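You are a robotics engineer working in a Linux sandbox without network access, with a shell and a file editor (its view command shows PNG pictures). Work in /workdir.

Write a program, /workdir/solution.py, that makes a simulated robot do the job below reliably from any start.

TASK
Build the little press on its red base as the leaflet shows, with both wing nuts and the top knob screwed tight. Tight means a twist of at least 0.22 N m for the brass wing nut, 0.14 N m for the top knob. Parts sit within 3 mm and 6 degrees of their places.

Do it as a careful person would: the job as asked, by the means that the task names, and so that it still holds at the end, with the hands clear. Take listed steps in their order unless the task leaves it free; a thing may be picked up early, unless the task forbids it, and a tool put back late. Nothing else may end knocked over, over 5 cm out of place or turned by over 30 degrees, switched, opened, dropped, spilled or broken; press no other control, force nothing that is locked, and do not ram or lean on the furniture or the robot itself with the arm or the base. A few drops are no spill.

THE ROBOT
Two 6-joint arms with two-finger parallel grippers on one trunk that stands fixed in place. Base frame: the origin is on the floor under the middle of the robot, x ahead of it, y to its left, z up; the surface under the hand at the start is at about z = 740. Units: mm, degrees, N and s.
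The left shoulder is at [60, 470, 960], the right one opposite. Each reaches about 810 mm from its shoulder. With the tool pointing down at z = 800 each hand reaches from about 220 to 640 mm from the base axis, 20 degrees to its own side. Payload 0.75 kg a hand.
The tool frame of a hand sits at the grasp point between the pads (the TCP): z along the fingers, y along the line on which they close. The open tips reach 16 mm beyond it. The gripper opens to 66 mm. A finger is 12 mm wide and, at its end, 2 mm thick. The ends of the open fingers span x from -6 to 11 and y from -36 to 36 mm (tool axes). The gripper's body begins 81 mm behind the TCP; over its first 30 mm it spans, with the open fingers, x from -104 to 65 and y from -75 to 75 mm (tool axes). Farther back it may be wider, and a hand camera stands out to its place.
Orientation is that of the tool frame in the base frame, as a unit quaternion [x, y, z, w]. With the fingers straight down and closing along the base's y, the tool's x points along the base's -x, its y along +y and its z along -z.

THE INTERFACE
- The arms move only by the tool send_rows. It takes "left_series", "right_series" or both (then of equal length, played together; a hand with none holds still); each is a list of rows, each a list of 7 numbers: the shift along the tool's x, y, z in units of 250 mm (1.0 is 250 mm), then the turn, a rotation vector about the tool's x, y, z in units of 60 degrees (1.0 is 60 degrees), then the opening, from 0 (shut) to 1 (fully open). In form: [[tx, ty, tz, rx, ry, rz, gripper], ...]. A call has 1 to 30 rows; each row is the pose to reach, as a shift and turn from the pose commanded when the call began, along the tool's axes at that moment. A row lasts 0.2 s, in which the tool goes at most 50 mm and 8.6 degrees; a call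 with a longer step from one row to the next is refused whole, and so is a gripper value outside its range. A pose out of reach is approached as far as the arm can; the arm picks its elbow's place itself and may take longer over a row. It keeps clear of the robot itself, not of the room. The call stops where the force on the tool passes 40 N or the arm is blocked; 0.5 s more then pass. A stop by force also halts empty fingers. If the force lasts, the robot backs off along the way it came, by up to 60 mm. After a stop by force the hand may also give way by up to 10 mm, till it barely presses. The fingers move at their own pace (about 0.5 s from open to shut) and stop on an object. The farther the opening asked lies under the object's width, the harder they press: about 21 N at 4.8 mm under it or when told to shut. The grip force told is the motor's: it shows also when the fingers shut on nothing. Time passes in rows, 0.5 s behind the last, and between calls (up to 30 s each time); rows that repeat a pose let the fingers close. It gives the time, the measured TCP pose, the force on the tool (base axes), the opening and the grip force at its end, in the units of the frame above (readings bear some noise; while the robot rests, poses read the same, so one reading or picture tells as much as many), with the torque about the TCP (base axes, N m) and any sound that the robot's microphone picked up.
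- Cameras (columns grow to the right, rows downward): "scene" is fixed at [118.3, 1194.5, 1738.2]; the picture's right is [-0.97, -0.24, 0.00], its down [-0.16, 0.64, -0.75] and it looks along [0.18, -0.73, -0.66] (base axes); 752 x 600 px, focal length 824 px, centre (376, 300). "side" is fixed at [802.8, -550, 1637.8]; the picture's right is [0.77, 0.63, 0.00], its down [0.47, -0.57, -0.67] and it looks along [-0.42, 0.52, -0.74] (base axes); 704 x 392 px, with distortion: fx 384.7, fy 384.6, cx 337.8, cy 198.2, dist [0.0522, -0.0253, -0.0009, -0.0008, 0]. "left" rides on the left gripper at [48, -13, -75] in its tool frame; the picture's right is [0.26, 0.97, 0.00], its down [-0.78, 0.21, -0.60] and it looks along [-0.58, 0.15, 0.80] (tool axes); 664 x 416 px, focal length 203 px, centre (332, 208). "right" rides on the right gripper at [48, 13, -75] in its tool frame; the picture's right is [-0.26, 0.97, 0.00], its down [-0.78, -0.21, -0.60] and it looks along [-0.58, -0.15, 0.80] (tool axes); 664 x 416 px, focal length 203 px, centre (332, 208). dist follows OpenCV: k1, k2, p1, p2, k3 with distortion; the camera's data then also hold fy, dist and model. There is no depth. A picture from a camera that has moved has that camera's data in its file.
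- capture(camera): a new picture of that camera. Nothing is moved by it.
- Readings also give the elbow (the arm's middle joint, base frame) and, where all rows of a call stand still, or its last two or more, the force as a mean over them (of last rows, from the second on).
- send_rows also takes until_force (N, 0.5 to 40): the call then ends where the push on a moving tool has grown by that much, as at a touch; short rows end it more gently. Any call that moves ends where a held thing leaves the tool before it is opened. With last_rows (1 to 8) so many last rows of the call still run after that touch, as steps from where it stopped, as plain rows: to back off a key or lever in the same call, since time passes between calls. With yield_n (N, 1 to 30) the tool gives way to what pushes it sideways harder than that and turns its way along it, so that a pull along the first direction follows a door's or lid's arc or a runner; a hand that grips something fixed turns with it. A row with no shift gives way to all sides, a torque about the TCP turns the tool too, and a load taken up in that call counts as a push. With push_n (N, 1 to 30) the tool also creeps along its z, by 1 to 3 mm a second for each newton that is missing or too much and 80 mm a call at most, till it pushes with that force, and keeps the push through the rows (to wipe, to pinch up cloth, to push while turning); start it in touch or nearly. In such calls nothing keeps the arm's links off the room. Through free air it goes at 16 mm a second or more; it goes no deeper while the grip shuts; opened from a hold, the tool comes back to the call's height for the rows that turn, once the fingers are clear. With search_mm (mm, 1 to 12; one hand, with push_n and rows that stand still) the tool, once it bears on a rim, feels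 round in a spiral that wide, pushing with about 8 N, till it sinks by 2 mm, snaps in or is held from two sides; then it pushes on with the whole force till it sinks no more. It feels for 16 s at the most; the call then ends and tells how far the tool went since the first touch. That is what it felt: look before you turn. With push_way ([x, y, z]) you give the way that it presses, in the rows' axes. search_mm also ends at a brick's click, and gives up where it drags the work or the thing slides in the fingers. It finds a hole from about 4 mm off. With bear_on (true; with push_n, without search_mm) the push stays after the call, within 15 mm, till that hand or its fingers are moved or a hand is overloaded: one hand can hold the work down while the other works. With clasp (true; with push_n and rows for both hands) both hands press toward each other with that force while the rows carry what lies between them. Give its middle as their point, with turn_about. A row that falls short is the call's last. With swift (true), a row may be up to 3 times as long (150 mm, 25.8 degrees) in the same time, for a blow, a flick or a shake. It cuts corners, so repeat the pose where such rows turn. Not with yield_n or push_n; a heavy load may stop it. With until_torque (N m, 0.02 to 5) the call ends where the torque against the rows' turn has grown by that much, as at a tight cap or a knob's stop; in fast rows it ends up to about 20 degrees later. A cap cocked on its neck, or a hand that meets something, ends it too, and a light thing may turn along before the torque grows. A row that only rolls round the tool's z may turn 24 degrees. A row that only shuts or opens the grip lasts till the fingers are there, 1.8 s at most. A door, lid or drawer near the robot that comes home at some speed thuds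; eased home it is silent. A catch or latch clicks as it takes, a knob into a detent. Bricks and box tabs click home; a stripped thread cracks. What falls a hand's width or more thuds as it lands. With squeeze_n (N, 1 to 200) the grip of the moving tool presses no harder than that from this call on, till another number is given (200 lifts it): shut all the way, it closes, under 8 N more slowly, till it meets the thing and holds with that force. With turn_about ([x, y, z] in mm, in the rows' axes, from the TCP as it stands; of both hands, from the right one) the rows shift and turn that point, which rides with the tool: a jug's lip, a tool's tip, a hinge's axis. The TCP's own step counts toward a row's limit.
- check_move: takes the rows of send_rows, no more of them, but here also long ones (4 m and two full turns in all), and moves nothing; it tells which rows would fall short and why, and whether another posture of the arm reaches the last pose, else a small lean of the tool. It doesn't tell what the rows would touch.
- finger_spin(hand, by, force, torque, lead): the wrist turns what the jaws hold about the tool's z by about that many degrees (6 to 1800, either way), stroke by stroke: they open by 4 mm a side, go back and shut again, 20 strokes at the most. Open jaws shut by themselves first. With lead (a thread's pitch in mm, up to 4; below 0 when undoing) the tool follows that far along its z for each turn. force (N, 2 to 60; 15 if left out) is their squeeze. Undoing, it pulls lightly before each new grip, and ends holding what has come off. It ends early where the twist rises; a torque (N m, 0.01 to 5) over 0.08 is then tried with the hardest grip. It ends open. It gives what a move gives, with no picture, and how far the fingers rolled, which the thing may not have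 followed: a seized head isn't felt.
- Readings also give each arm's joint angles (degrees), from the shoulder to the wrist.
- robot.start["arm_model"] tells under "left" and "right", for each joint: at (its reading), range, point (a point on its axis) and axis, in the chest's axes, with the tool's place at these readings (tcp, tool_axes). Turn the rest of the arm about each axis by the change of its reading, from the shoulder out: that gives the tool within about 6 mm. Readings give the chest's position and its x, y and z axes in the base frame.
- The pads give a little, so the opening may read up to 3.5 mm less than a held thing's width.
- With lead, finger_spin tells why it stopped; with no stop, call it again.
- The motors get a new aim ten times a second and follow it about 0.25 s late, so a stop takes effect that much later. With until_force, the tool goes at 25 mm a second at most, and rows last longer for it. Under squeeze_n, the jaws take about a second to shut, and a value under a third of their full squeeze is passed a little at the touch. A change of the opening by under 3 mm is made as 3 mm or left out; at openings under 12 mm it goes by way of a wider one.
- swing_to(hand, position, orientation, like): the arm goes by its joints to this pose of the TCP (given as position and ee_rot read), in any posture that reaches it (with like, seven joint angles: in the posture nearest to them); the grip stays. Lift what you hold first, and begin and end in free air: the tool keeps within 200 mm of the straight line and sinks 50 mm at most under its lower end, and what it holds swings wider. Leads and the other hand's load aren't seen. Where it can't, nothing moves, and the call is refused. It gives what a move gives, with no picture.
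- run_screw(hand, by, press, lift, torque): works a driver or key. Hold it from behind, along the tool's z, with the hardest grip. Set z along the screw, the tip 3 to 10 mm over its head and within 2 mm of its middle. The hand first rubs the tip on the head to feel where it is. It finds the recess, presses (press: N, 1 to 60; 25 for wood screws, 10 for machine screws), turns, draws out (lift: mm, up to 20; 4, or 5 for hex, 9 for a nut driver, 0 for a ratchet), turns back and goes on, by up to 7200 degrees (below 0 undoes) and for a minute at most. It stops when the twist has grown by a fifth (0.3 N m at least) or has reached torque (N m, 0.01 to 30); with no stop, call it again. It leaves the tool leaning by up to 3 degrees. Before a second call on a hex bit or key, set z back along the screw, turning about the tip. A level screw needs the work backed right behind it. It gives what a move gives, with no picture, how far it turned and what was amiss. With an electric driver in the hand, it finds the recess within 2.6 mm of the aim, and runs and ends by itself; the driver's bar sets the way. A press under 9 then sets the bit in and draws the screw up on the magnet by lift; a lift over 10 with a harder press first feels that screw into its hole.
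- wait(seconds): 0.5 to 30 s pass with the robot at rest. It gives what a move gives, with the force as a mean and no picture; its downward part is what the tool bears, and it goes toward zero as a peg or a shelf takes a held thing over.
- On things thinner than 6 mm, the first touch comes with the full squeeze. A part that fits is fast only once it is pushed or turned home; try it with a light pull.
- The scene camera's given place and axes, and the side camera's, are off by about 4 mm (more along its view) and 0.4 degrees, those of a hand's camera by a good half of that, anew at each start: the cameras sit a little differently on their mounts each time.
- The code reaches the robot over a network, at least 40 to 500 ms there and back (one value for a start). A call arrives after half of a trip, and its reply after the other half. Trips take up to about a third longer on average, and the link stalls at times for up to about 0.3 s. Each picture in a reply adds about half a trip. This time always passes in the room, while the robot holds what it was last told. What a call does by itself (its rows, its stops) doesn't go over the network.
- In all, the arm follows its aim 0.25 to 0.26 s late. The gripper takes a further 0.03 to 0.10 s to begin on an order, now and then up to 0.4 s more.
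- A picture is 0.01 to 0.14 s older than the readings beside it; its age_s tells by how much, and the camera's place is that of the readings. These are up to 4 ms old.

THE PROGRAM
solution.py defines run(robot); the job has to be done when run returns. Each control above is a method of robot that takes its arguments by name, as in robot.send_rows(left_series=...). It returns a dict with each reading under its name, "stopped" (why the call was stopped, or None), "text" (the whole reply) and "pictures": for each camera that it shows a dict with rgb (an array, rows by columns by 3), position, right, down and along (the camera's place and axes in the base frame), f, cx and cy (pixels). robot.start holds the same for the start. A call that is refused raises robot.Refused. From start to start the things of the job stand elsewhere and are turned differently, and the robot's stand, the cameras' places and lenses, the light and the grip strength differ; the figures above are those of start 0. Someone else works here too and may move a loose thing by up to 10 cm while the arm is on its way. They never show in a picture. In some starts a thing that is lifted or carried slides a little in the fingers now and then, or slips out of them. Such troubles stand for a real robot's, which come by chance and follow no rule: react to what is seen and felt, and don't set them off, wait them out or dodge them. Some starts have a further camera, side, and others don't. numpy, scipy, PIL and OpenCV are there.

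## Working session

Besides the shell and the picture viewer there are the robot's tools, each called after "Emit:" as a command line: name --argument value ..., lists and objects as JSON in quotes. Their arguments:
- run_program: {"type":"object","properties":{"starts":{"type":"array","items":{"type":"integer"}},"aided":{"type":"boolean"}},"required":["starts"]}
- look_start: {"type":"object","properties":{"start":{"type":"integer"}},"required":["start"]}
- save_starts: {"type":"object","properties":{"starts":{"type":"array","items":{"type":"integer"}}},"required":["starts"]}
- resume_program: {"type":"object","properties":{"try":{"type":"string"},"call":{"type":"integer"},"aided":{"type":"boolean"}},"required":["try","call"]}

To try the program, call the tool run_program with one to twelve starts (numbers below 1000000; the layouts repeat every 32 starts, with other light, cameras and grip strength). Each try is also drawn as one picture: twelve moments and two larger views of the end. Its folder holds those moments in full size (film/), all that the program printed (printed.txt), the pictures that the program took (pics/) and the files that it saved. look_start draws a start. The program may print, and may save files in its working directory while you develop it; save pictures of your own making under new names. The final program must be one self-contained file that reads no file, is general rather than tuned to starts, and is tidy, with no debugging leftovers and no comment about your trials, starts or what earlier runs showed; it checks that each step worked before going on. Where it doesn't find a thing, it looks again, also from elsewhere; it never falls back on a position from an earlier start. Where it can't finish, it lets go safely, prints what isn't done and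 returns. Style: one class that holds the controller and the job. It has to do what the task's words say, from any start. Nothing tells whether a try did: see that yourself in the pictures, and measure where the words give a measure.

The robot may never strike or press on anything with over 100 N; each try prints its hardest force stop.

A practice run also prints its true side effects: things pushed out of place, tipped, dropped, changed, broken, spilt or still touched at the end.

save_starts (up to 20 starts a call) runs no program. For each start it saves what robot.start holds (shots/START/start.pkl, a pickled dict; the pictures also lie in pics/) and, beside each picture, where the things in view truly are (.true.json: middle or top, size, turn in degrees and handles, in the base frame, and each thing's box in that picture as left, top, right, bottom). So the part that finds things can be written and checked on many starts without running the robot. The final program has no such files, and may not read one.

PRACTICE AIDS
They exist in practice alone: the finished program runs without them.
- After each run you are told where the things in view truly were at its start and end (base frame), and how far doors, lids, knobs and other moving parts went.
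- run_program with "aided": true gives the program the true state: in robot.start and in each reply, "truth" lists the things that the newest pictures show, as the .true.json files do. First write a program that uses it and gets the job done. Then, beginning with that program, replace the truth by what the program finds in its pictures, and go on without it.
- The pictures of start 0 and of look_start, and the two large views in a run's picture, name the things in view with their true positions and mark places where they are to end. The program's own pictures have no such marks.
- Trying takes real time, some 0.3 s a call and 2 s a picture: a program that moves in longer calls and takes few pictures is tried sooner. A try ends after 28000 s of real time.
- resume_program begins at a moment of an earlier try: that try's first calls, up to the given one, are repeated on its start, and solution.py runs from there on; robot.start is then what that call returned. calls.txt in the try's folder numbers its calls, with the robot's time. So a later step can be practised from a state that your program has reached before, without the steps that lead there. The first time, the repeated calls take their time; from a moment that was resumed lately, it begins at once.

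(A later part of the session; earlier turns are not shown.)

```bash
cd /workdir; cat dev/src/30_vision.py dev/src/35_find.py
```

```text
# ------------------------------------------------------------------ measuring in pictures

def given_pose(picture):
    return from_axes(picture['position'], [picture[axis] for axis in ('right', 'down', 'along')])


def make_view(picture, pose):
    """A picture freed of distortion and colour cast, taken by a camera at pose."""
    rgb, focal = picture['rgb'], picture['f']
    centre = np.array([picture['cx'], picture['cy']]) - 0.5
    if picture.get('dist') is not None:
        lens, plain = (np.array([[focal, 0, centre[0]], [0, fy, centre[1]], [0, 0, 1]])
                       for fy in (picture.get('fy', focal), focal))
        rgb = cv2.undistort(rgb, lens, np.array(picture['dist']), None, plain)
    view = SimpleNamespace(rgb=rgb, focal=focal, centre=centre, size=np.array(rgb.shape[1::-1]), pose=pose,
                           hidden=np.zeros(rgb.shape[:2], np.uint8))
    x, y = np.mgrid[260:640:8, -600:600:8].reshape(2, -1)
    pixels, seen = pixels_of(view, apply(inverse(pose), np.c_[x, y, np.full(x.shape, TABLE_Z)]))
    colours = pick_pixels(rgb, pixels[seen]).astype(float)
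    colours = colours[(colours.min(1) > 55) & (colours.min(1) > 0.6 * colours.max(1))]
    white = np.median(colours, 0) if len(colours) > 10 else np.array([150, 148, 132])
    view.white = white
    view.tones = (rgb / white).astype(np.float32) @ OPPONENT.T
    return view


def project(view, points):
    return points[..., :2] / np.maximum(points[..., 2:], 1) * view.focal + view.centre


def pick_pixels(image, pixels):
    column, row = np.moveaxis(np.clip(pixels.round(), 0, np.array(image.shape[1::-1]) - 1).astype(int), -1, 0)
    return image[row, column]


def pixels_of(view, points):
    """Where points of the camera's frame lie in the picture, and which of them do so clear of the fingers."""
    pixels = project(view, points)
    inside = (points[..., 2] > 15) & ((pixels >= 2) & (pixels < view.size - 3)).all(-1)
    return pixels, inside & (pick_pixels(view.hidden, pixels) == 0)


def hide_fingers(view, mount, gap):
    for corners, _ in finger_pieces(gap):
        outline = project(view, apply(inverse(mount), corners)).round().astype(np.int32)
        cv2.fillConvexPoly(view.hidden, cv2.convexHull(outline), 1)
    view.hidden = cv2.dilate(view.hidden, np.ones((5, 5), np.uint8))


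def cast_rays(shape, eye, rays):
    """How far each ray runs till it meets the shape, and the face that it meets."""
    height = (shape.planes[:, :3] @ eye + shape.planes[:, 3]).astype(np.float32)[:, None]
    depth, face = np.full(len(rays), np.inf), np.zeros(len(rays), int)
    for start in range(0, len(rays), 500):
        some = slice(start, start + 500)
        slope = shape.planes[:, :3] @ rays[some].T.astype(np.float32)
        slope[slope == 0] = 1e-9
        crossing = -height / slope
        entering = np.where(slope < 0, crossing, -np.inf)
        enter = np.maximum.reduceat(entering, shape.first)
        leave = np.minimum.reduceat(np.where(slope > 0, crossing, np.inf), shape.first)
        enter[(enter > leave) | (enter < 0)] = np.inf
        depth[some] = enter.min(0)
        face[some] = np.where(shape.owner[:, None] == enter.argmin(0), entering, -np.inf).argmax(0)
    return depth, face


def trace(view, bodies, pixels):
    """What the pixels would show of bodies, a list of (shape, pose seen from the camera)."""
    count = len(pixels)
    rays = np.c_[(pixels - view.centre) / view.focal, np.ones(count)]
    hit = SimpleNamespace(depth=np.full(count, 1e6), paint=np.full(count, GROUND), normal=np.zeros((count, 3)),
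                          body=np.full(count, -1), piece=np.full(count, -1))
    for number, (shape, pose) in enumerate(bodies):
        corners = project(view, apply(pose, shape.corners))
        near = np.flatnonzero(((pixels >= corners.min(0)) & (pixels <= corners.max(0))).all(1))
        depth, face = cast_rays(shape, inverse(pose)[:3, 3], rays[near] @ pose[:3, :3])
        front = depth < hit.depth[near]
        near, face = near[front], face[front]
        hit.depth[near], hit.paint[near], hit.body[near] = depth[front], shape.paint[face], number
        hit.normal[near], hit.piece[near] = shape.planes[face, :3] @ pose[:3, :3].T, shape.owner[face]
    return hit


def expected_edges(view, shape, pose, others, most=1200):
    """The edge points of a shape that should show, with their directions and changes of colour."""
    facing = (shape.planes[:, :3] @ inverse(pose)[:3, 3] + shape.planes[:, 3] > 0)[shape.faces].sum(1)
    index = np.flatnonzero((facing == 1) | ((facing == 2) & shape.sharp))
    index = index[pixels_of(view, apply(pose, shape.points[index]))[1]]
    index = index[np.linspace(0, len(index) - 1, min(most, len(index))).astype(int)]
    points = apply(pose, shape.points[index])
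    pixels, depth = project(view, points), points[:, 2]
    along = project(view, points + 0.1 * shape.along[index] @ pose[:3, :3].T) - pixels
    length = np.linalg.norm(along, axis=1) + 1e-12
    across = along[:, ::-1] * (1, -1) / length[:, None]
    hit = trace(view, [(shape, pose), *others], np.vstack([pixels - across / 2, pixels + across / 2]))
    far, paint, body, piece = (np.reshape(a, (2, -1)) for a in (hit.depth, hit.paint, hit.body, hit.piece))
    normal = hit.normal.reshape(2, -1, 3)
    slack, stretch = 1 + 2.5 * depth / view.focal, length * 10 * depth / view.focal
    keep = ((body == 0) & (piece == shape.piece[index])).any(0) & (far.min(0) > depth - slack) & (stretch > 0.3)
    keep &= (paint[0] != paint[1]) | ((normal[0] * normal[1]).sum(1) < 0.85) | (np.ptp(far, axis=0) > slack + 2)
    keep &= (paint != SHADE).any(0)
    change = (PAINTS[paint[1]] - PAINTS[paint[0]]) @ OPPONENT.T
    change[(paint == STEEL).any(0) & (paint != HOLE).all(0)] = 0
    change /= np.linalg.norm(change, axis=1)[:, None] + 1e-9
    weight = np.where(paint[0] != paint[1], 1, 0.4) * np.minimum(1, stretch)
    return SimpleNamespace(points=points[keep], pixels=pixels[keep], across=across[keep],
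                           change=change[keep], weight=weight[keep])


def edge_strength(edges, slopes):
    """How well colour slopes (per edge point, in the last but one axis) match what is expected."""
    return np.where(edges.change.any(1), (slopes * edges.change).sum(-1), np.linalg.norm(slopes, axis=-1))


def find_edges(view, edges, reach):
    """How far across each expected edge the real one lies, in pixels, and how plain it is."""
    steps = np.arange(-reach - 1, reach + 1.01, 0.5)
    line = edges.pixels + edges.across * steps[:, None, None]
    beside = edges.across[:, ::-1] * (-1, 1)
    tones = sum(cv2.remap(view.tones, (line + k * beside).astype(np.float32), None, cv2.INTER_CUBIC,
                          borderMode=cv2.BORDER_REPLICATE) for k in (-1, 0, 1)) / 3
    strength = edge_strength(edges, tones[2:] - tones[:-2])
    before, here, after, steps = strength[:-2], strength[1:-1], strength[2:], steps[2:-2]
    peak = (here >= after) & (here > before) & (here > 0.015) & (pick_pixels(view.hidden, line[2:-2]) == 0)
    merit = peak * np.sqrt(np.abs(here)) * np.exp(-0.5 * (steps[:, None] / (0.7 * reach)) ** 2)
    best = merit.argmax(0), np.arange(merit.shape[1])
    before, here, after = before[best], here[best], after[best]
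    fine = 0.25 * np.clip((before - after) / np.minimum(before - 2 * here + after, -1e-9), -1, 1)
    return steps[best[0]] + fine, peak[best] * here ** 2 / (here ** 2 + 0.06 ** 2)


def edge_slopes(view, edges, pose):
    """By how many pixels each edge moves across itself per twist of the shape in its own frame."""
    points, depth = edges.points, edges.points[:, 2:]
    pull = np.c_[edges.across, -(edges.across * points[:, :2]).sum(1, keepdims=True) / depth] * view.focal / depth
    return np.c_[pull @ pose[:3, :3], np.radians(np.cross(points - pose[:3, 3], pull)) @ pose[:3, :3]]


def best_slide(view, edges, slides):
    """Of the given shifts in the camera's frame, the one that lays the edges best on the picture's."""
    some = np.linspace(0, len(edges.weight) - 1, min(200, len(edges.weight))).astype(int)
    edges = SimpleNamespace(**{name: values[some] for name, values in vars(edges).items()})
    smooth = cv2.GaussianBlur(view.tones, (0, 0), 1.0)
    pixels = project(view, edges.points + slides[:, None]).astype(np.float32)
    slopes = sum(cv2.remap(cv2.Sobel(smooth, -1, 1 - k, k) / 8, pixels, None, cv2.INTER_NEAREST)
                 * edges.across[:, k:k + 1].astype(np.float32) for k in (0, 1))
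    merit = np.tanh(edge_strength(edges, slopes) / 0.08) * (pick_pixels(view.hidden, pixels) == 0)
    return slides[(merit @ edges.weight).argmax()]


def fit_shape(view, shape, guess, doubt, others=(), search=0.0, reaches=(5, 3, 2, 2)):
    """Fits a shape to a picture, from a guess with covariance doubt (for twists in the shape's frame).

    All poses are in the base frame. The guess is first slid by up to search mm across the line of sight.
    """
    from_base = inverse(view.pose)
    others = [(other, from_base @ pose) for other, pose in others]
    guess = pose = from_base @ guess
    fit = SimpleNamespace(pose=view.pose @ guess, quality=0.0, weight=0.0, knowledge=np.zeros((6, 6)))
    edges = expected_edges(view, shape, pose, others)
    if search and len(edges.weight) >= 8:
        middle = edges.points.mean(0)
        steps = np.arange(-search, search + 0.01, max(search / 18, 1.2 * middle[2] / view.focal))
        pose = shift(*best_slide(view, edges, np.stack(np.meshgrid(steps, steps), -1).reshape(-1, 2)
                                 @ np.linalg.svd(middle[None])[2][1:])) @ pose
        edges = expected_edges(view, shape, pose, others)
    prior = inverse(doubt)
    for number, reach in enumerate(reaches):
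        if number:
            edges = expected_edges(view, shape, pose, others)
        if len(edges.weight) < 8:
            return fit
        offsets, plainness = find_edges(view, edges, reach)
        slopes, home, step = edge_slopes(view, edges, pose), to_twist(inverse(pose) @ guess), np.zeros(6)
        for _ in range(6):
            weight = edges.weight * plainness / (1 + ((offsets - slopes @ step) / (0.3 * reach)) ** 2) ** 2
            knowledge = slopes.T @ (slopes * weight[:, None])
            step = np.linalg.solve(knowledge + prior, slopes.T @ (weight * offsets) + prior @ home)
        pose = pose @ from_twist(step)
    agreement = plainness * np.exp(-0.5 * ((offsets - slopes @ step) / 0.7) ** 2)
    fit.pose, fit.knowledge, fit.weight = view.pose @ pose, knowledge, edges.weight.sum()
    fit.quality = agreement @ edges.weight / fit.weight
    return fit


def fit_mount(picture, mount, gap):
    """Where the hand camera truly sits on the tool, from the look of the fingers."""
    view = make_view(picture, given_pose(picture))
    view.pose = mount
    fingers = make_shape(finger_pieces(gap), 1.5)
    edges = expected_edges(view, fingers, inverse(mount), ())
    edges.weight = edges.weight * edges.change.any(1)
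    slide = best_slide(view, edges, np.mgrid[-6:6.1:0.6, -6:6.1:0.6, -10:10.1:1].reshape(3, -1).T)
    lever = carry_over(mount)
    fit = fit_shape(view, fingers, shift(*mount[:3, :3] @ slide), lever @ spread(2, 2, 2, .2, .2, .2) @ lever.T,
                    reaches=(6, 4, 3, 2, 2))
    return inverse(fit.pose) @ mount, fit.quality


# ------------------------------------------------------------------ finding things

def find_base(views):
    x, y = np.mgrid[250:700:3, -400:400:3]
    score = np.zeros(x.shape, np.float32)
    disc = np.hypot(*np.mgrid[-93:94:3, -93:94:3])
    kernel = (disc < 72) / (disc < 72).sum() - 0.5 * (disc > 80) / (disc > 80).sum()
    for view in views:
        pixels, seen = pixels_of(view, apply(inverse(view.pose), np.stack([x, y, np.full(x.shape, TABLE_Z + 18)], -1)))
        c = np.log(pick_pixels(view.rgb, pixels) / view.white + 0.05)
        red = np.clip((c[..., 0] - c[..., 1] - 0.35 - np.maximum(c[..., 1] - c[..., 2], 0)) / 0.25, 0, 1) * seen
        score += cv2.filter2D(red.astype(np.float32), -1, kernel)
    best = np.unravel_index(score.argmax(), score.shape)
    return shift(x[best], y[best], TABLE_Z), score.max() / len(views)
```

```bash
cd /workdir; cat dev/src/40_room.py dev/src/50_plan.py
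```

```text
# ------------------------------------------------------------------ room to move

MAP_CORNER, MAP_CELL, MAP_SIZE = np.array([100, -900]), 2.0, np.array([450, 900])
MARGINS = np.array([0, 2, 4, 6, 8, 10, 12, 14, 16, 19, 22, 26, 32])
THICK = 10
ROBOT_STAND = [box(0, 175, -680, 680, 0, 835), rod(95, 0, 1000, x=60, y=470), rod(95, 0, 1000, x=60, y=-470)]


def height_map(bodies):
    """For each of the margins, the height above which a point keeps that far from all bodies."""
    heights = np.full(MAP_SIZE, TABLE_Z - 7, np.float32)
    pieces = ROBOT_STAND + [apply(pose, piece) for shape, pose in bodies for piece in shape.pieces]
    for corners in sorted(pieces, key=lambda corners: corners[:, 2].max()):
        cells = ((corners[:, :2] - MAP_CORNER) / MAP_CELL)[:, ::-1]
        cv2.fillConvexPoly(heights, cv2.convexHull((cells * 16).round().astype(np.int32)),
                           float(corners[:, 2].max()), shift=4)
    heights, layers = heights.round().astype(np.int16), []
    for margin in MARGINS:
        size = 2 * int(margin / MAP_CELL) + 1
        layers.append(cv2.dilate(heights, cv2.getStructuringElement(cv2.MORPH_ELLIPSE, (size, size))) + int(margin))
    return np.stack(layers, -1)


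def clearance(layers, points):
    """How far each cloud of points (the last but one axis) keeps from the bodies; -2 if it meets one."""
    cells = np.clip(((points[..., :2] - MAP_CORNER) / MAP_CELL + 0.5).astype(int), 0, MAP_SIZE - 1)
    heights = layers.reshape(-1, len(MARGINS)).take(cells[..., 0] * MAP_SIZE[1] + cells[..., 1], 0)
    clear = (points[..., 2:].astype(np.int16) >= heights).all(-2).sum(-1)
    return np.r_[-2, MARGINS][clear]


def thinned(points, step):
    return points[np.unique((points / step).round(), axis=0, return_index=True)[1]]


def thick_points(*bounds):
    """Points whose balls of radius THICK cover the surface of a box."""
    bounds = np.reshape(bounds, (3, 2)) + (THICK, -THICK)
    axes = [np.linspace(low, high, int(np.ceil((high - low) / (1.5 * THICK))) + 1) for low, high in bounds]
    points = np.stack(np.meshgrid(*axes), -1).reshape(-1, 3)
    return points[(points[:, :, None] == bounds).any((1, 2))]


ONE_FINGER = make_shape(finger_pieces(0)[:2], 5).points
ONE_FINGER = np.vstack([thinned(ONE_FINGER, 6), box(-1.25, 8.5, 0, 1.6, 16, 16)[::2]])
HAND_BODY = np.vstack([thick_points(-48, 23, -79, 79, -105, -72), thick_points(13, 69, -30, 30, -99, -64),
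                       thick_points(-114, -38, -26, 26, -138, -88), thick_points(-40, 36, -36, 36, -235, -110)])
FOREARM_BODY = thick_points(22, 42, -42, 42, 50, 340)


def finger_points(gap):
    finger = ONE_FINGER + np.multiply.outer(gap / 2, [[0, 1, 0]])
    return np.concatenate([finger, finger * (1, -1, 1)], -2)


def arm_clearance(arm, joints, points, layers):
    """The clearance of forearm, hand and the points that ride with the tool, for each posture."""
    _, fore, tool = link_poses(joints + arm.offsets)
    tool = arm.stand @ tool
    body = np.concatenate([apply(tool, HAND_BODY), apply(arm.stand @ fore, FOREARM_BODY)], -2)
    return np.minimum(clearance(layers, apply(tool, points)), clearance(layers, body) - THICK)


def tool_pose(arm, joints=None):
    return arm.stand @ forward((arm.joints if joints is None else joints) + arm.offsets)


def joints_for(arm, tool):
    return backward(inverse(arm.stand) @ tool) - arm.offsets


def straight(arm, start, goal):
    """The postures along a straight line between two tool poses."""
    way, spin = goal[:3, 3] - start[:3, 3], to_twist(inverse(start) @ goal)[3:]
    count = int(max(np.linalg.norm(way) / 25, np.linalg.norm(spin) / 7)) + 1
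    poses = [shift(*way * k) @ start @ from_twist(np.r_[0, 0, 0, spin * k]) for k in np.arange(1, count + 1) / count]
    path = joints_for(arm, np.array(poses))
    if room_in_joints(path).min() < -14:
        raise Setback('out of reach')
    return path


def find_path(arm, goal, points, layers):
    """Postures that lead from where the arm is to the goal posture through free air, or None."""
    def near(joints):
        tool = tool_pose(arm, joints)
        inward = (arm.shoulder[:3, 3] - tool[:3, 3]) * (1, 1, 0)
        inward /= np.linalg.norm(inward)
        tools = [shift(*inward * back + (0, 0, up)) @ tool for up in (25, 60, 110, 170) for back in (0, 50, 130)]
        drawn_in = [(joints[0], *posture, joints[5]) for posture in ((-20, 105, 0, 90), (-5, 85, 0, 65))]
        postures = np.vstack([joints_for(arm, np.array(tools)), drawn_in])
        return [joints, *postures[room_in_joints(postures) > -7]]

    def length(a, b):
        return np.linalg.norm((a - b) * (9, 9, 7, 4, 4, 1.5))

    @cache
    def cost(a, b):
        span = length(nodes[a], nodes[b])
        postures = np.linspace(nodes[a], nodes[b], int(span / 12) + 2)[1:]
        clear = arm_clearance(arm, postures, points, layers)
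        tools = tool_pose(arm, postures)
        aside = np.min([np.linalg.norm(tools[:, :2, 3] - end[:2, 3], axis=1) for end in ends], 0)
        low = np.maximum(TABLE_Z + 100 - apply(tools, points)[..., 2].min(1), 0) * (aside > 60)
        awkward = np.square(22 - clear) / 8 + low / 15 + 1e3 * (clear < 0)
        if arm.held:
            awkward += np.square(np.maximum(min(map(tilt_of, ends)) - tilt_of(tools), 0) / 12)
            awkward += np.maximum(tools[:, 2, 3] - TABLE_Z - 220, 0) / 60
        return span + 60 * (span > 0) + span * awkward.mean()

    ends = tool_pose(arm), tool_pose(arm, goal)
    nodes = near(arm.joints)
    middle = len(nodes)
    nodes += near(goal)
    routes = [(0, a, b, middle) for a in range(middle) for b in range(middle, len(nodes))]
    best, least = None, np.inf
    for span, route in sorted((sum(length(nodes[a], nodes[b]) for a, b in pairwise(route)), route) for route in routes):
        if span >= least:
            break
        total = 0
        for a, b in pairwise(route):
            total += cost(a, b) if total < least else 0
        if total < least:
            best, least = route, total
    return [nodes[b] for a, b in pairwise(best) if a != b] if least < 4e4 else None


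# ------------------------------------------------------------------ grasps and plans

PAD = np.array([3.6, 0.0, 11.0])
RELAY_COST = 5.0


def around(angles, x=0.0, z=0.0):
    """Places at radius x and height z whose y lies along the radius."""
    return turn(Z, np.array(angles, float)) @ shift(x, 0, z) @ turn(Z, -90)


def grasp_family(places, width, most_lean, cost=0.0, final=True):
    """Tool poses that close along the y of the places. Only final ones are true enough to fit a part with."""
    leans = np.unique(np.linspace(-most_lean, most_lean, 2 * round(most_lean / 10.5) + 1))
    return [(place @ turn(Z, half) @ turn(Y, lean) @ DOWN @ shift(*-PAD), width, cost, final)
            for place in places for half in (0, 180) for lean in leans]


def resting(shape, tilt):
    """The pose of a shape, tilted so, that lies on the table with its middle over the origin."""
    corners = apply(tilt, shape.corners)
    return shift(*-(corners.min(0) + corners.max(0))[:2] / 2, -corners[:, 2].min()) @ tilt


def spot_of(pose, rest):
    """The place on the table at which the resting pose rest comes nearest to pose."""
    spot = pose @ inverse(rest)
    yaw = np.degrees(np.arctan2(spot[1, 0] - spot[0, 1], spot[0, 0] + spot[1, 1]))
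    return shift(*spot[:2, 3], TABLE_Z) @ turn(Z, yaw)


def nearest_rest(kind, pose):
    return max(kind.rests, key=lambda rest: rest[2, :3] @ pose[2, :3])


def make_kind(name, period, lift, spare, grasps, axis=X, rests=(0,), puts=((0, 0),)):
    """period: the turn after which the part fits again; lift: how high over its place it is brought in;
    spare: how much wider than the part the fingers open; rests: the tilts about axis in which it may lie;
    puts: the tilts in which it may be set down, each with the one in which it then comes to rest."""
    shape = SHAPES[name]
    points = thinned(shape.points, 7)
    grasps = [grasp for grasp in grasps if cKDTree(points).query(apply(grasp[0], HAND_BODY))[0].min() > THICK + 8]
    poses, widths, costs, final = (np.array(column) for column in zip(*grasps))
    return SimpleNamespace(name=name, shape=shape, points=points, radius=np.hypot(*points[:, :2].T).max(),
                           turns=turn(Z, np.arange(0, 360, period)), lift=lift, spare=spare,
                           rests=np.array([resting(shape, turn(axis, tilt)) for tilt in rests]),
                           stands=np.array([[resting(shape, turn(axis, tilt)) for tilt in put] for put in puts]),
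                           grasps=poses, widths=widths, costs=costs, final=final)


HALF_ROUND = range(0, 180, 30)
KINDS = {kind.name: kind for kind in (
    make_kind('plate', 15, 35, 24, grasp_family(around(HALF_ROUND, z=18), 15.4, 52)),
    make_kind('stave', 360, 30, 20, grasp_family(shift(-STAVE_RADIUS) @ around([0], 50.3, 70), 8, 70)
              + grasp_family(shift(-STAVE_RADIUS) @ around([-22, 22], 50.3, 70), 8, 70, 0.7)
              + grasp_family([shift(-3.5, 0, 70)], 57, 63, 4, False)),
    make_kind('hoop', 20, 40, 20, grasp_family(around(range(0, 360, 20), 58.1, 10), 3.2, 42)),
    make_kind('beam', 180, 55, 24, grasp_family(around([90], z=59), 32, 63)
              + grasp_family(around(HALF_ROUND, z=82), 13, 63, 2, False)),
    make_kind('nut', 15, 25, 16, grasp_family(around([0], z=14.5), 41.5, 168)
              + grasp_family([shift(z=5.6) @ turn(X, -90) @ shift(z=2)], 11.3, 32, 3, False),
              X, (0, 90, 119), ((0, 0), (15, 0), (30, 0), (90, 90), (119, 119))),
    make_kind('wheel', 90, 35, 18, grasp_family(around([a + b for a in (22, 45, 68) for b in range(0, 360, 90)], 41, 7), 8, 50)),
    make_kind('knob', 15, 25, 20, grasp_family(around(HALF_ROUND, z=18), 26, 52)))}


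def station_costs(arm, tools, gaps, lift, layers, leeway):
    """How awkward each tool pose is, with the way up from it; infinite where it is not to be had."""
    joints = joints_for(arm, tools)
    room = np.minimum(room_in_joints(joints), room_in_joints(joints_for(arm, shift(z=lift) @ tools)))
    lean = 180 - tilt_of(tools)
    costs = np.square(np.maximum(10 - room, 0) / 7) + np.square(lean / 30) + np.square(joints[..., 5] / 170)
    costs = np.where((room >= -5) & (lean < 75), costs, np.inf)
    open_ones = np.flatnonzero(np.isfinite(costs))
    gaps, joints = np.broadcast_to(gaps, costs.shape).ravel(), joints.reshape(-1, 6)
    for first in range(0, len(open_ones), 300):
        some = open_ones[first:first + 300]
        clear = arm_clearance(arm, joints[some], finger_points(gaps[some]), layers)
        costs.ravel()[some] += np.where(clear < 0, np.inf, 12 * np.square(np.maximum(1 - clear / leeway, 0)))
    return costs


def grasp_costs(arms, kind, poses, spare, lift, layers, leeway=8):
    """The cost of each grasp on a part at each of the poses: poses by arms by grasps."""
    tools, gaps = poses[:, None] @ kind.grasps, np.minimum(kind.widths + spare, FULL_GAP)
    return np.stack([station_costs(arm, tools, gaps, lift, layers, leeway) for arm in arms], 1)


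def free_spots(kind, layers, count=12):
    """Poses on the table, spread out, at which a part may be set down."""
    taken = (layers[..., 0] > TABLE_Z).astype(np.uint8)
    free = cv2.distanceTransform(1 - taken, cv2.DIST_L2, 3) * MAP_CELL - kind.radius
    spots = np.mgrid[290:580:10, -420:421:10].reshape(2, -1).T
    spots = spots[spots[:, 0] > 265 + min(kind.radius, 60)]
    free = free[tuple(((spots - MAP_CORNER) / MAP_CELL).astype(int).T)]
    merit = np.where(free > 14, np.minimum(free, 45) - np.abs(spots[:, 1]) / 12 - spots[:, 0] / 20, -np.inf)
    chosen = []
    while len(chosen) < count and np.isfinite(merit.max()):
        chosen.append(spots[merit.argmax()])
        merit[np.linalg.norm(spots - chosen[-1], axis=1) < 85] = -np.inf
    yaws = np.arange(0, 360, 30) if len(kind.grasps) < 100 else np.arange(0, 360, 72)
    return np.array([shift(*spot, TABLE_Z) @ turn(Z, yaw) for spot in chosen for yaw in yaws]).reshape(-1, 4, 4)


def plan_carry(arms, part, goals, at_goals, layers, relays):
    """The first leg of the best way to bring a part to one of the goals, whose grasp costs are given."""
    kind = part.kind
    at_start = grasp_costs(arms, kind, part.pose[None], kind.spare, 15, layers)[0] + kind.costs + part.shunned
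    direct = np.where(kind.final & (tilt_of(part.pose) < 10), at_goals, np.inf)
    targets, rests, onward = goals, goals, direct
    if relays and RELAY_COST + at_start.min() < (at_start + direct).min():
        spots = free_spots(kind, layers)
        puts, stands = (np.concatenate([spots @ stand for stand in kind.stands[:, k]]) for k in (0, 1))
        at_puts = grasp_costs(arms, kind, puts, kind.spare, 15, layers)
        at_stands = at_puts[cKDTree(puts.reshape(-1, 16)).query(stands.reshape(-1, 16))[1]] + kind.costs
        finish = np.where(kind.final & (tilt_of(stands) < 10)[:, None, None], at_goals.min(0), np.inf)
        via = np.full(at_puts.shape, np.inf)
        for _ in range(3):
            rest = (at_stands + np.minimum(finish, via.min(0, initial=np.inf))).min((1, 2), keepdims=True)
            via = at_puts + rest + RELAY_COST
        targets, rests, onward = (np.concatenate(both) for both in ((goals, puts), (goals, stands), (direct, via)))
    total = at_start + onward
    target, arm, grasp = np.unravel_index(total.argmin(), total.shape)
    return SimpleNamespace(part=part, cost=total.min(), arm=arms[arm], choice=(arm, grasp), grasp=kind.grasps[grasp],
                           width=kind.widths[grasp], target=targets[target], rest=rests[target],
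                           final=target < len(goals))
```

```bash
cd /workdir; cat dev/src/60_control.py
```

```text
# ------------------------------------------------------------------ the controller and the job

PARKED = np.array([28.0, -28, 113, 0, 95, 0])


class Setback(Exception):
    """A step that did not work."""


class PressBuilder:
    def __init__(self, robot):
        self.robot = robot
        self.arms = [self.make_arm(side, robot.start) for side in ('left', 'right')]
        self.base = self.leaflet = None
        self.parts = []

    # -------------------------------------------------------------- arms and their calibration

    @staticmethod
    def read_pose(reply, side):
        pose = shift(*reply[side + '_position'])
        pose[:3, :3] = Rotation.from_quat(reply[side + '_ee_rot']).as_matrix()
        return pose

    def make_arm(self, side, start):
        shoulder = shift(*np.add(start['chest position'], start['arm_model'][side]['point'][1]))
        tool, picture, gap = self.read_pose(start, side), start['pictures'][side], start[side + '_finger_gap']
        given_mount = inverse(tool) @ given_pose(picture)
        mount, _ = fit_mount(picture, given_mount, gap)
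        joints = backward(inverse(shoulder) @ tool)
        return SimpleNamespace(
            side=side, sign=np.sign(shoulder[1, 3]), shoulder=shoulder, given_mount=given_mount, seen_mount=mount,
            stand=shoulder, offsets=np.zeros(6), mount=mount, errors=np.zeros(15), sightings=[],
            joints=joints, aim=joints + joint_play(joints)[0], gap=gap, opening=1.0, reply=start,
            held=None, grip=None, parked=False, free_force=3.5)

    def calibrate(self, arm):
        """Fits the joints' zeros, the arm's stand and the camera's turn to all sightings of the base."""
        joints, seen, weights = (np.array(column) for column in zip(*arm.sightings))
        usual = np.array([1.5, 1.5, 1.5, 3, 2, 2, 7, 7, 5, .5, .5, .1, .2, .2, .2])

        def misfit(errors):
            arm.offsets, arm.stand = errors[:6], arm.shoulder @ from_twist(errors[6:12])
            arm.mount = shift(*FINGERTIP) @ from_twist(np.r_[0, 0, 0, errors[12:]]) @ shift(*-FINGERTIP) @ arm.seen_mount
            gaps = to_twist(inverse(self.base) @ tool_pose(arm, joints) @ arm.mount @ seen)
            gaps = np.einsum('nij,nj->ni', weights, gaps)
            return np.r_[(gaps / (1 + np.square(gaps).sum(1, keepdims=True) / 200) ** 0.25).ravel(), errors / usual]

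        arm.errors = least_squares(misfit, arm.errors, x_scale=usual, max_nfev=20).x
        misfit(arm.errors)

    # -------------------------------------------------------------- moving

    def send(self, arm, aims, hold=0, quick_roll=False, **options):
        """Plays the motors' aims as rows. Returns why the arm stopped short, or None."""
        poses, last = [], arm.aim
        for aim in aims:
            for count in range(1, 200):
                steps = forward(np.linspace(last, aim, count + 1))
                strides = to_twist(inverse(steps[:-1]) @ steps[1:])
                if (np.linalg.norm(strides[:, :3], axis=1).max() < (28 if arm.held else 45)
                        and np.linalg.norm(strides[:, 3:], axis=1).max() < (22 if quick_roll else 8.3)):
                    break
            poses += list(steps[1:])
            last = aim
        poses += poses[-1:] * hold
        origin = forward(arm.aim)
        for first in range(0, len(poses), 30):
            twists = to_twist(inverse(origin) @ np.array(poses[first:first + 30])) / np.repeat([250, 60], 3)
            rows = [[*map(float, twist), float(arm.opening)] for twist in twists]
            self.take_readings(arm, self.robot.send_rows(**{arm.side + '_series': rows}, **options))
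            if arm.reply['stopped']:
                arm.aim = arm.joints.copy()
                return arm.reply['stopped']
            origin = poses[first + len(rows) - 1]
        arm.aim = last
        return None

    def take_readings(self, arm, reply):
        arm.reply, arm.gap = reply, reply[arm.side + '_finger_gap']
        arm.joints = backward(inverse(arm.shoulder) @ self.read_pose(reply, arm.side))

    def drive(self, arm, path, free=True, ease=False, **options):
        """Takes the joints along a path, leading each by the play that its friction leaves.

        With ease the motors end in the middle of their play, so that the tool pushes on nothing.
        """
        middle, half = joint_play(arm.joints)
        side = np.clip((arm.aim - arm.joints - middle) / half, -1, 1)
        aims, last = [], arm.joints
        for joints in path:
            side = np.clip(side + 4 * (joints - last), -1, 1)
            middle, half = joint_play(joints)
            aims.append(joints + middle + side * half * (not ease))
            last = joints
        stopped = self.send(arm, aims, **options)
        if free and not stopped and not ease:
            arm.aim = arm.aim + 0.4 * (arm.joints - last)
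        return stopped

    @staticmethod
    def set_opening(arm, gap):
        """Has the fingers go to this gap with the next move."""
        arm.opening = float(np.clip(gap / FULL_GAP, 0, 1))

    def set_gap(self, arm, gap, **options):
        self.set_opening(arm, gap)
        self.send(arm, [arm.aim], **options)

    def look(self, arm):
        picture = self.robot.capture(camera=arm.side)['pictures'][arm.side]
        joints = backward(inverse(arm.shoulder) @ given_pose(picture) @ inverse(arm.given_mount))
        arm.joints = joints
        view = make_view(picture, tool_pose(arm) @ arm.mount)
        hide_fingers(view, arm.mount, arm.gap)
        return view

    def sight_base(self, arm, view, others=()):
        """Measures the base in a hand's picture and refines that arm's calibration with it."""
        known = len(arm.sightings) >= 3
        fit = fit_shape(view, SHAPES['base'], self.base, spread(20, 20, 20, 5, 5, 5), others,
                        search=8 if known else 50, reaches=(4, 3, 2, 2) if known else (10, 7, 5, 3, 2, 2))
        if fit.quality > 0.4 and fit.weight > 200:
            seen = inverse(view.pose) @ fit.pose
            lever = carry_over(inverse(seen))
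            doubt = inverse(fit.knowledge + 1e-3 * np.eye(6)) + lever @ spread(.4, .4, .4, .1, .1, .1) @ lever.T
            arm.sightings.append((arm.joints, seen, inverse(np.linalg.cholesky(doubt))))
            self.calibrate(arm)
            view.pose = tool_pose(arm) @ arm.mount
            fit.pose = view.pose @ seen
        return fit
```

```bash
cd /workdir; cat dev/src/65_hands.py
```

```text
    # -------------------------------------------------------------- getting about

    def bodies(self, *without):
        """The shapes and poses of all that stands on the table."""
        parts = [(part.kind.shape, part.pose) for part in self.parts
                 if not any(part is other for other in (*without, *(arm.held for arm in self.arms)))]
        return [(SHAPES['base'], self.base), (SHAPES['leaflet'], self.leaflet), *parts]

    def travel(self, arm, tool, *without):
        """Takes the tool to a pose through free air, with the other arm out of the way."""
        for other in self.arms:
            if other is not arm:
                self.park(other)
        self.go_round(arm, joints_for(arm, tool), height_map(self.bodies(*without)))
        arm.parked = False

    def park(self, arm):
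        if not arm.parked:
            self.go_round(arm, PARKED * (arm.sign, 1, 1, 1, 1, arm.sign), height_map(self.bodies()))
            arm.parked = True

    def go_round(self, arm, joints, layers):
        points = finger_points(arm.gap)
        if arm.held:
            points = np.vstack([points, apply(arm.grip, arm.held.kind.points)])
        path = find_path(arm, joints, points, layers) if room_in_joints(joints) > -8 else None
        if path is None:
            raise Setback('no free way')
        if self.drive(arm, path, hold=1):
            raise Setback('stopped on the way: ' + arm.reply['stopped'])

    def slide(self, arm, *goals, **options):
        """Takes the tool through poses along straight lines."""
        path = [arm.joints]
        for goal in goals:
            path += list(straight(arm, tool_pose(arm, path[-1]), goal))
        if self.drive(arm, path[1:], **options):
            raise Setback('stopped on the way: ' + arm.reply['stopped'])

    def nudge(self, arm, ways, twist=0.0, point=FINGERTIP):
        """Shifts a point of the tool by each of the ways in turn, and turns it about the upright.

        The sideways part is left to the wrist, whose joints have the least play.
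        """
        aim = forward(arm.aim)
        wrist, lever = apply(aim, -HAND[:3, 3]), aim[:3, :3] @ (point + HAND[:3, 3])
        poses = []
        for way in np.reshape(ways, (-1, 3)):
            spin = (np.radians(twist) * lever + (-way[1], way[0], 0)) / lever[2]
            rise = shift(z=way[2] - np.cross(spin, lever)[2])
            poses.append(rise @ from_twist(np.r_[wrist, np.degrees(spin)]) @ shift(*-wrist) @ aim)
        aims = backward(np.array(poses))
        if np.isnan(aims).any():
            raise Setback('out of reach')
        if self.send(arm, aims):
            raise Setback('stopped on the way: ' + arm.reply['stopped'])

    @staticmethod
    def miss(arm, goal, point):
        tool = tool_pose(arm)
        return apply(goal, point) - apply(tool, point), to_twist(goal @ inverse(tool))[3:]

    @staticmethod
    def bears(arm):
        return arm.reply[arm.side + '_contact_force'][2] > arm.free_force + 4

    def step_down(self, arm, goal, point, depth):
        """One step down, steered toward goal. Returns how far the tool sank."""
        way, spin = self.miss(arm, goal, point)
        self.nudge(arm, (*np.clip(0.7 * way[:2], -2, 2), -depth), 0.6 * spin[2], point)
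        sunk = self.miss(arm, goal, point)[0][2] - way[2]
        if depth > 1 and sunk > 0.7 * depth:
            arm.free_force += 0.5 * (arm.reply[arm.side + '_contact_force'][2] - arm.free_force)
        return sunk

    def settle(self, arm, goal, within, below, point=FINGERTIP):
        """Brings the tool to a pose from above, till a point of it is within so much sideways and in height."""
        for step in range(16):
            way, spin = self.miss(arm, goal, point)
            aside, touches = np.hypot(*way[:2]), step > 1 and self.bears(arm)
            loose = 1 + step / 12 + 0.5 * touches
            if aside < within * loose and abs(spin[2]) < (within + 0.3) * loose and -below - 2.5 * touches < way[2] < below * loose:
                return
            if touches or not -14 < way[2] < below * loose or aside > 7 or np.linalg.norm(spin) > 2.5:
                self.slide(arm, *[shift(z=up) @ goal for up in ((16, 7) if way[2] > -14 else (7,))])
            else:
                self.step_down(arm, goal, point, max(-0.6 * way[2], 0))
        raise Setback('the hand does not come to rest in its place')

    def lower(self, arm, goal, point, slack=0.0):
        """Steers the tool down till it bears on something. Returns how high over goal it stays."""
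        while (height := -self.miss(arm, goal, point)[0][2]) > -6 and slack < (3 if self.bears(arm) else 13):
            slack = max(slack + 2.5 - self.step_down(arm, goal, point, 2.5), 0)
        return height

    def wiggle(self, arm, radius, point=FINGERTIP):
        angles = np.arange(1, 17) * np.pi / 4
        radii = radius * np.minimum(1, np.linspace(0.4, 1.4, 16))
        ways = np.c_[radii * np.cos(angles), radii * np.sin(angles), 0 * angles]
        self.nudge(arm, np.vstack([ways, np.zeros(3)]), 0, point)

    # -------------------------------------------------------------- looking

    def view_poses(self, arm, point, ranges=(170, 230), height=0.0):
        """Free tool poses that have a point in view, and what each costs."""
        tools = np.array([shift(*point) @ turn(Z, yaw) @ turn(Y, lean) @ DOWN @ shift(-15, 0, -away)
                          for yaw in range(0, 360, 30) for lean in (-40, -25, -10, 10, 25, 40) for away in ranges])
        costs = station_costs(arm, tools, FULL_GAP, 0, height_map(self.bodies()), 22)
        usable = (costs < 4) & (tools[:, 2, 3] > TABLE_Z + height)
        return tools[usable], costs[usable]

    def calibrate_on_base(self, arm, count=5):
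        tools, costs = self.view_poses(arm, apply(self.base, (0, 0, 40)), (190, 240), 215)
        joints = joints_for(arm, tools)
        apart = np.full(len(tools), 90.0)
        for _ in range(count + 3):
            best = (apart - 12 * costs).argmax()
            apart = np.minimum(apart, np.linalg.norm((joints - joints[best]) * (1, 1, 1, 1, 1, .5), axis=1))
            self.travel(arm, tools[best])
            self.sight_base(arm, self.look(arm), self.bodies()[2:])
            if len(arm.sightings) >= count:
                return
        if len(arm.sightings) < 3:
            raise Setback('the base cannot be made out')

    def measure(self, view, part, doubt, search=0.0):
        """Fits a part to a picture, doubt being given along the base's axes. Keeps the result if it is sound."""
        level = np.kron(np.eye(2), part.pose[:3, :3].T)
        fit = fit_shape(view, part.kind.shape, part.pose, level @ doubt @ level.T, self.bodies(part)[:1] + self.bodies(part)[2:],
                        search, (5, 3, 2, 2))
        fit.sound = fit.quality > 0.3 and fit.weight > 12
        if fit.sound:
            part.pose = fit.pose
        return fit

    def measure_resting(self, view, part, search):
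        """Measures a part on the table, in whichever of its ways to lie fits best."""
        rests = part.kind.rests
        spot = spot_of(part.pose, nearest_rest(part.kind, part.pose))
        trials = [SimpleNamespace(**vars(part) | {'pose': spot @ rest}) for rest in rests]
        others, self.parts = self.parts, [other for other in self.parts if other is not part]
        fits = [self.measure(view, trial, spread(6, 6, 1, *[.7 + tilt_of(trial.pose) / 30] * 2, 10), search) for trial in trials]
        self.parts = others
        best = max(fits, key=lambda fit: fit.quality * fit.sound)
        if best.sound:
            part.pose = best.pose
        return best

    def measure_held(self, arm, view):
        part, tool = arm.held, view.pose @ inverse(arm.mount)
        part.pose = tool @ arm.grip
        lever = np.kron(np.eye(2), part.pose[:3, :3]) @ carry_over(inverse(arm.grip) @ shift(*PAD))
        fit = self.measure(view, part, lever @ spread(1.5, .15, 1.5, .7, 1.5, .2) @ lever.T)
        arm.grip = inverse(tool) @ part.pose
        return fit

    # -------------------------------------------------------------- taking and setting down

    @staticmethod
    def grasp_pose(plan):
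        """The tool pose for a grasp on a part as it rests, with the fingertips clear of the table."""
        kind, pose = plan.part.kind, plan.part.pose
        rest = nearest_rest(kind, pose)
        level = spot_of(pose, rest) @ rest
        tool = shift(*apply(pose @ plan.grasp, PAD) - apply(level @ plan.grasp, PAD)) @ level @ plan.grasp
        lowest = apply(tool, finger_points(np.array(plan.width + kind.spare)))[:, 2].min()
        return shift(z=max(TABLE_Z + 1.5 - lowest, 0)) @ tool

    def pick_up(self, plan):
        arm, part = plan.arm, plan.part
        away = 95 if part.kind.name == 'beam' else 60
        self.set_opening(arm, FULL_GAP)
        self.travel(arm, part.pose @ plan.grasp @ shift(z=-away))
        if not self.measure_resting(self.look(arm), part, 20).sound:
            raise Setback('not where it was')
        self.set_opening(arm, plan.width + part.kind.spare)
        self.slide(arm, self.grasp_pose(plan) @ shift(z=-25))
        self.measure(self.look(arm), part, spread(2, 2, .7, .7, .7, 4))
        self.settle(arm, self.grasp_pose(plan), 1.0, 2.0)
        self.set_gap(arm, 0, hold=2)
        if not plan.width - 5 < arm.gap < plan.width + 3:
            raise Setback('missed the grip')
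        off = to_twist(shift(*-PAD) @ inverse(tool_pose(arm)) @ part.pose @ plan.grasp @ shift(*PAD))
        arm.held, arm.grip = part, shift(*PAD) @ from_twist(off * (1, 0, 1, 1, 1, 0)) @ shift(*-PAD) @ inverse(plan.grasp)
        self.slide(arm, shift(z=18) @ tool_pose(arm))
        self.measure_held(arm, self.look(arm))

    def let_go(self, arm, gap, away=45):
        part = arm.held
        part.pose = tool_pose(arm) @ arm.grip
        self.drive(arm, [arm.joints], ease=True)
        self.set_gap(arm, gap, hold=1)
        arm.held, arm.free_force = None, 3.5
        self.slide(arm, tool_pose(arm) @ shift(z=-away))

    def set_down(self, plan):
        arm, part = plan.arm, plan.part
        self.travel(arm, shift(z=25) @ plan.target @ inverse(arm.grip))
        self.measure_held(arm, self.look(arm))
        goal = plan.target @ inverse(arm.grip)
        self.slide(arm, shift(z=6) @ goal)
        self.lower(arm, goal, arm.grip[:3, 3])
        self.let_go(arm, plan.width + part.kind.spare, 95 if part.kind.name == 'beam' else 45)
        part.pose = plan.rest
        self.measure_resting(self.look(arm), part, 12)

    def sight_place(self, arm, target):
        """Looks at the held part and at the base. Returns the tool pose that puts the part at target."""
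        view = self.look(arm)
        self.measure_held(arm, view)
        others = self.bodies()[2:] + [(arm.held.kind.shape, arm.held.pose)]
        fit = fit_shape(view, SHAPES['base'], self.base, spread(.7, .7, .7, .15, .15, .15), others, reaches=(3, 2, 2))
        self.note(view, fit)
        if fit.quality > 0.3:
            target = fit.pose @ inverse(self.base) @ target
        return target @ inverse(arm.grip)

    def note(self, view, fit):
        pass

    def bring_in(self, plan, entry, foot):
        """Lowers a held part into its place, which it enters at that height with its point foot."""
        arm = plan.arm
        self.travel(arm, shift(z=plan.part.kind.lift) @ plan.target @ inverse(arm.grip))
        for attempt in range(4):
            goal = self.sight_place(arm, plan.target)
            self.slide(arm, *[shift(z=entry + up) @ goal for up in (20, 11)])
            goal = self.sight_place(arm, plan.target)
            point = apply(arm.grip, foot)
            self.settle(arm, shift(z=entry + 6) @ goal, 0.7, 4, point)
            left = self.lower(arm, goal, point)
            for radius in (2, 3.5):
                if left > 2.5:
                    self.wiggle(arm, radius, point)
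                    left = self.lower(arm, goal, point, 2)
            if left < 2.5:
                return
            self.slide(arm, shift(z=entry + 12) @ goal)
        raise Setback('does not go in')
```

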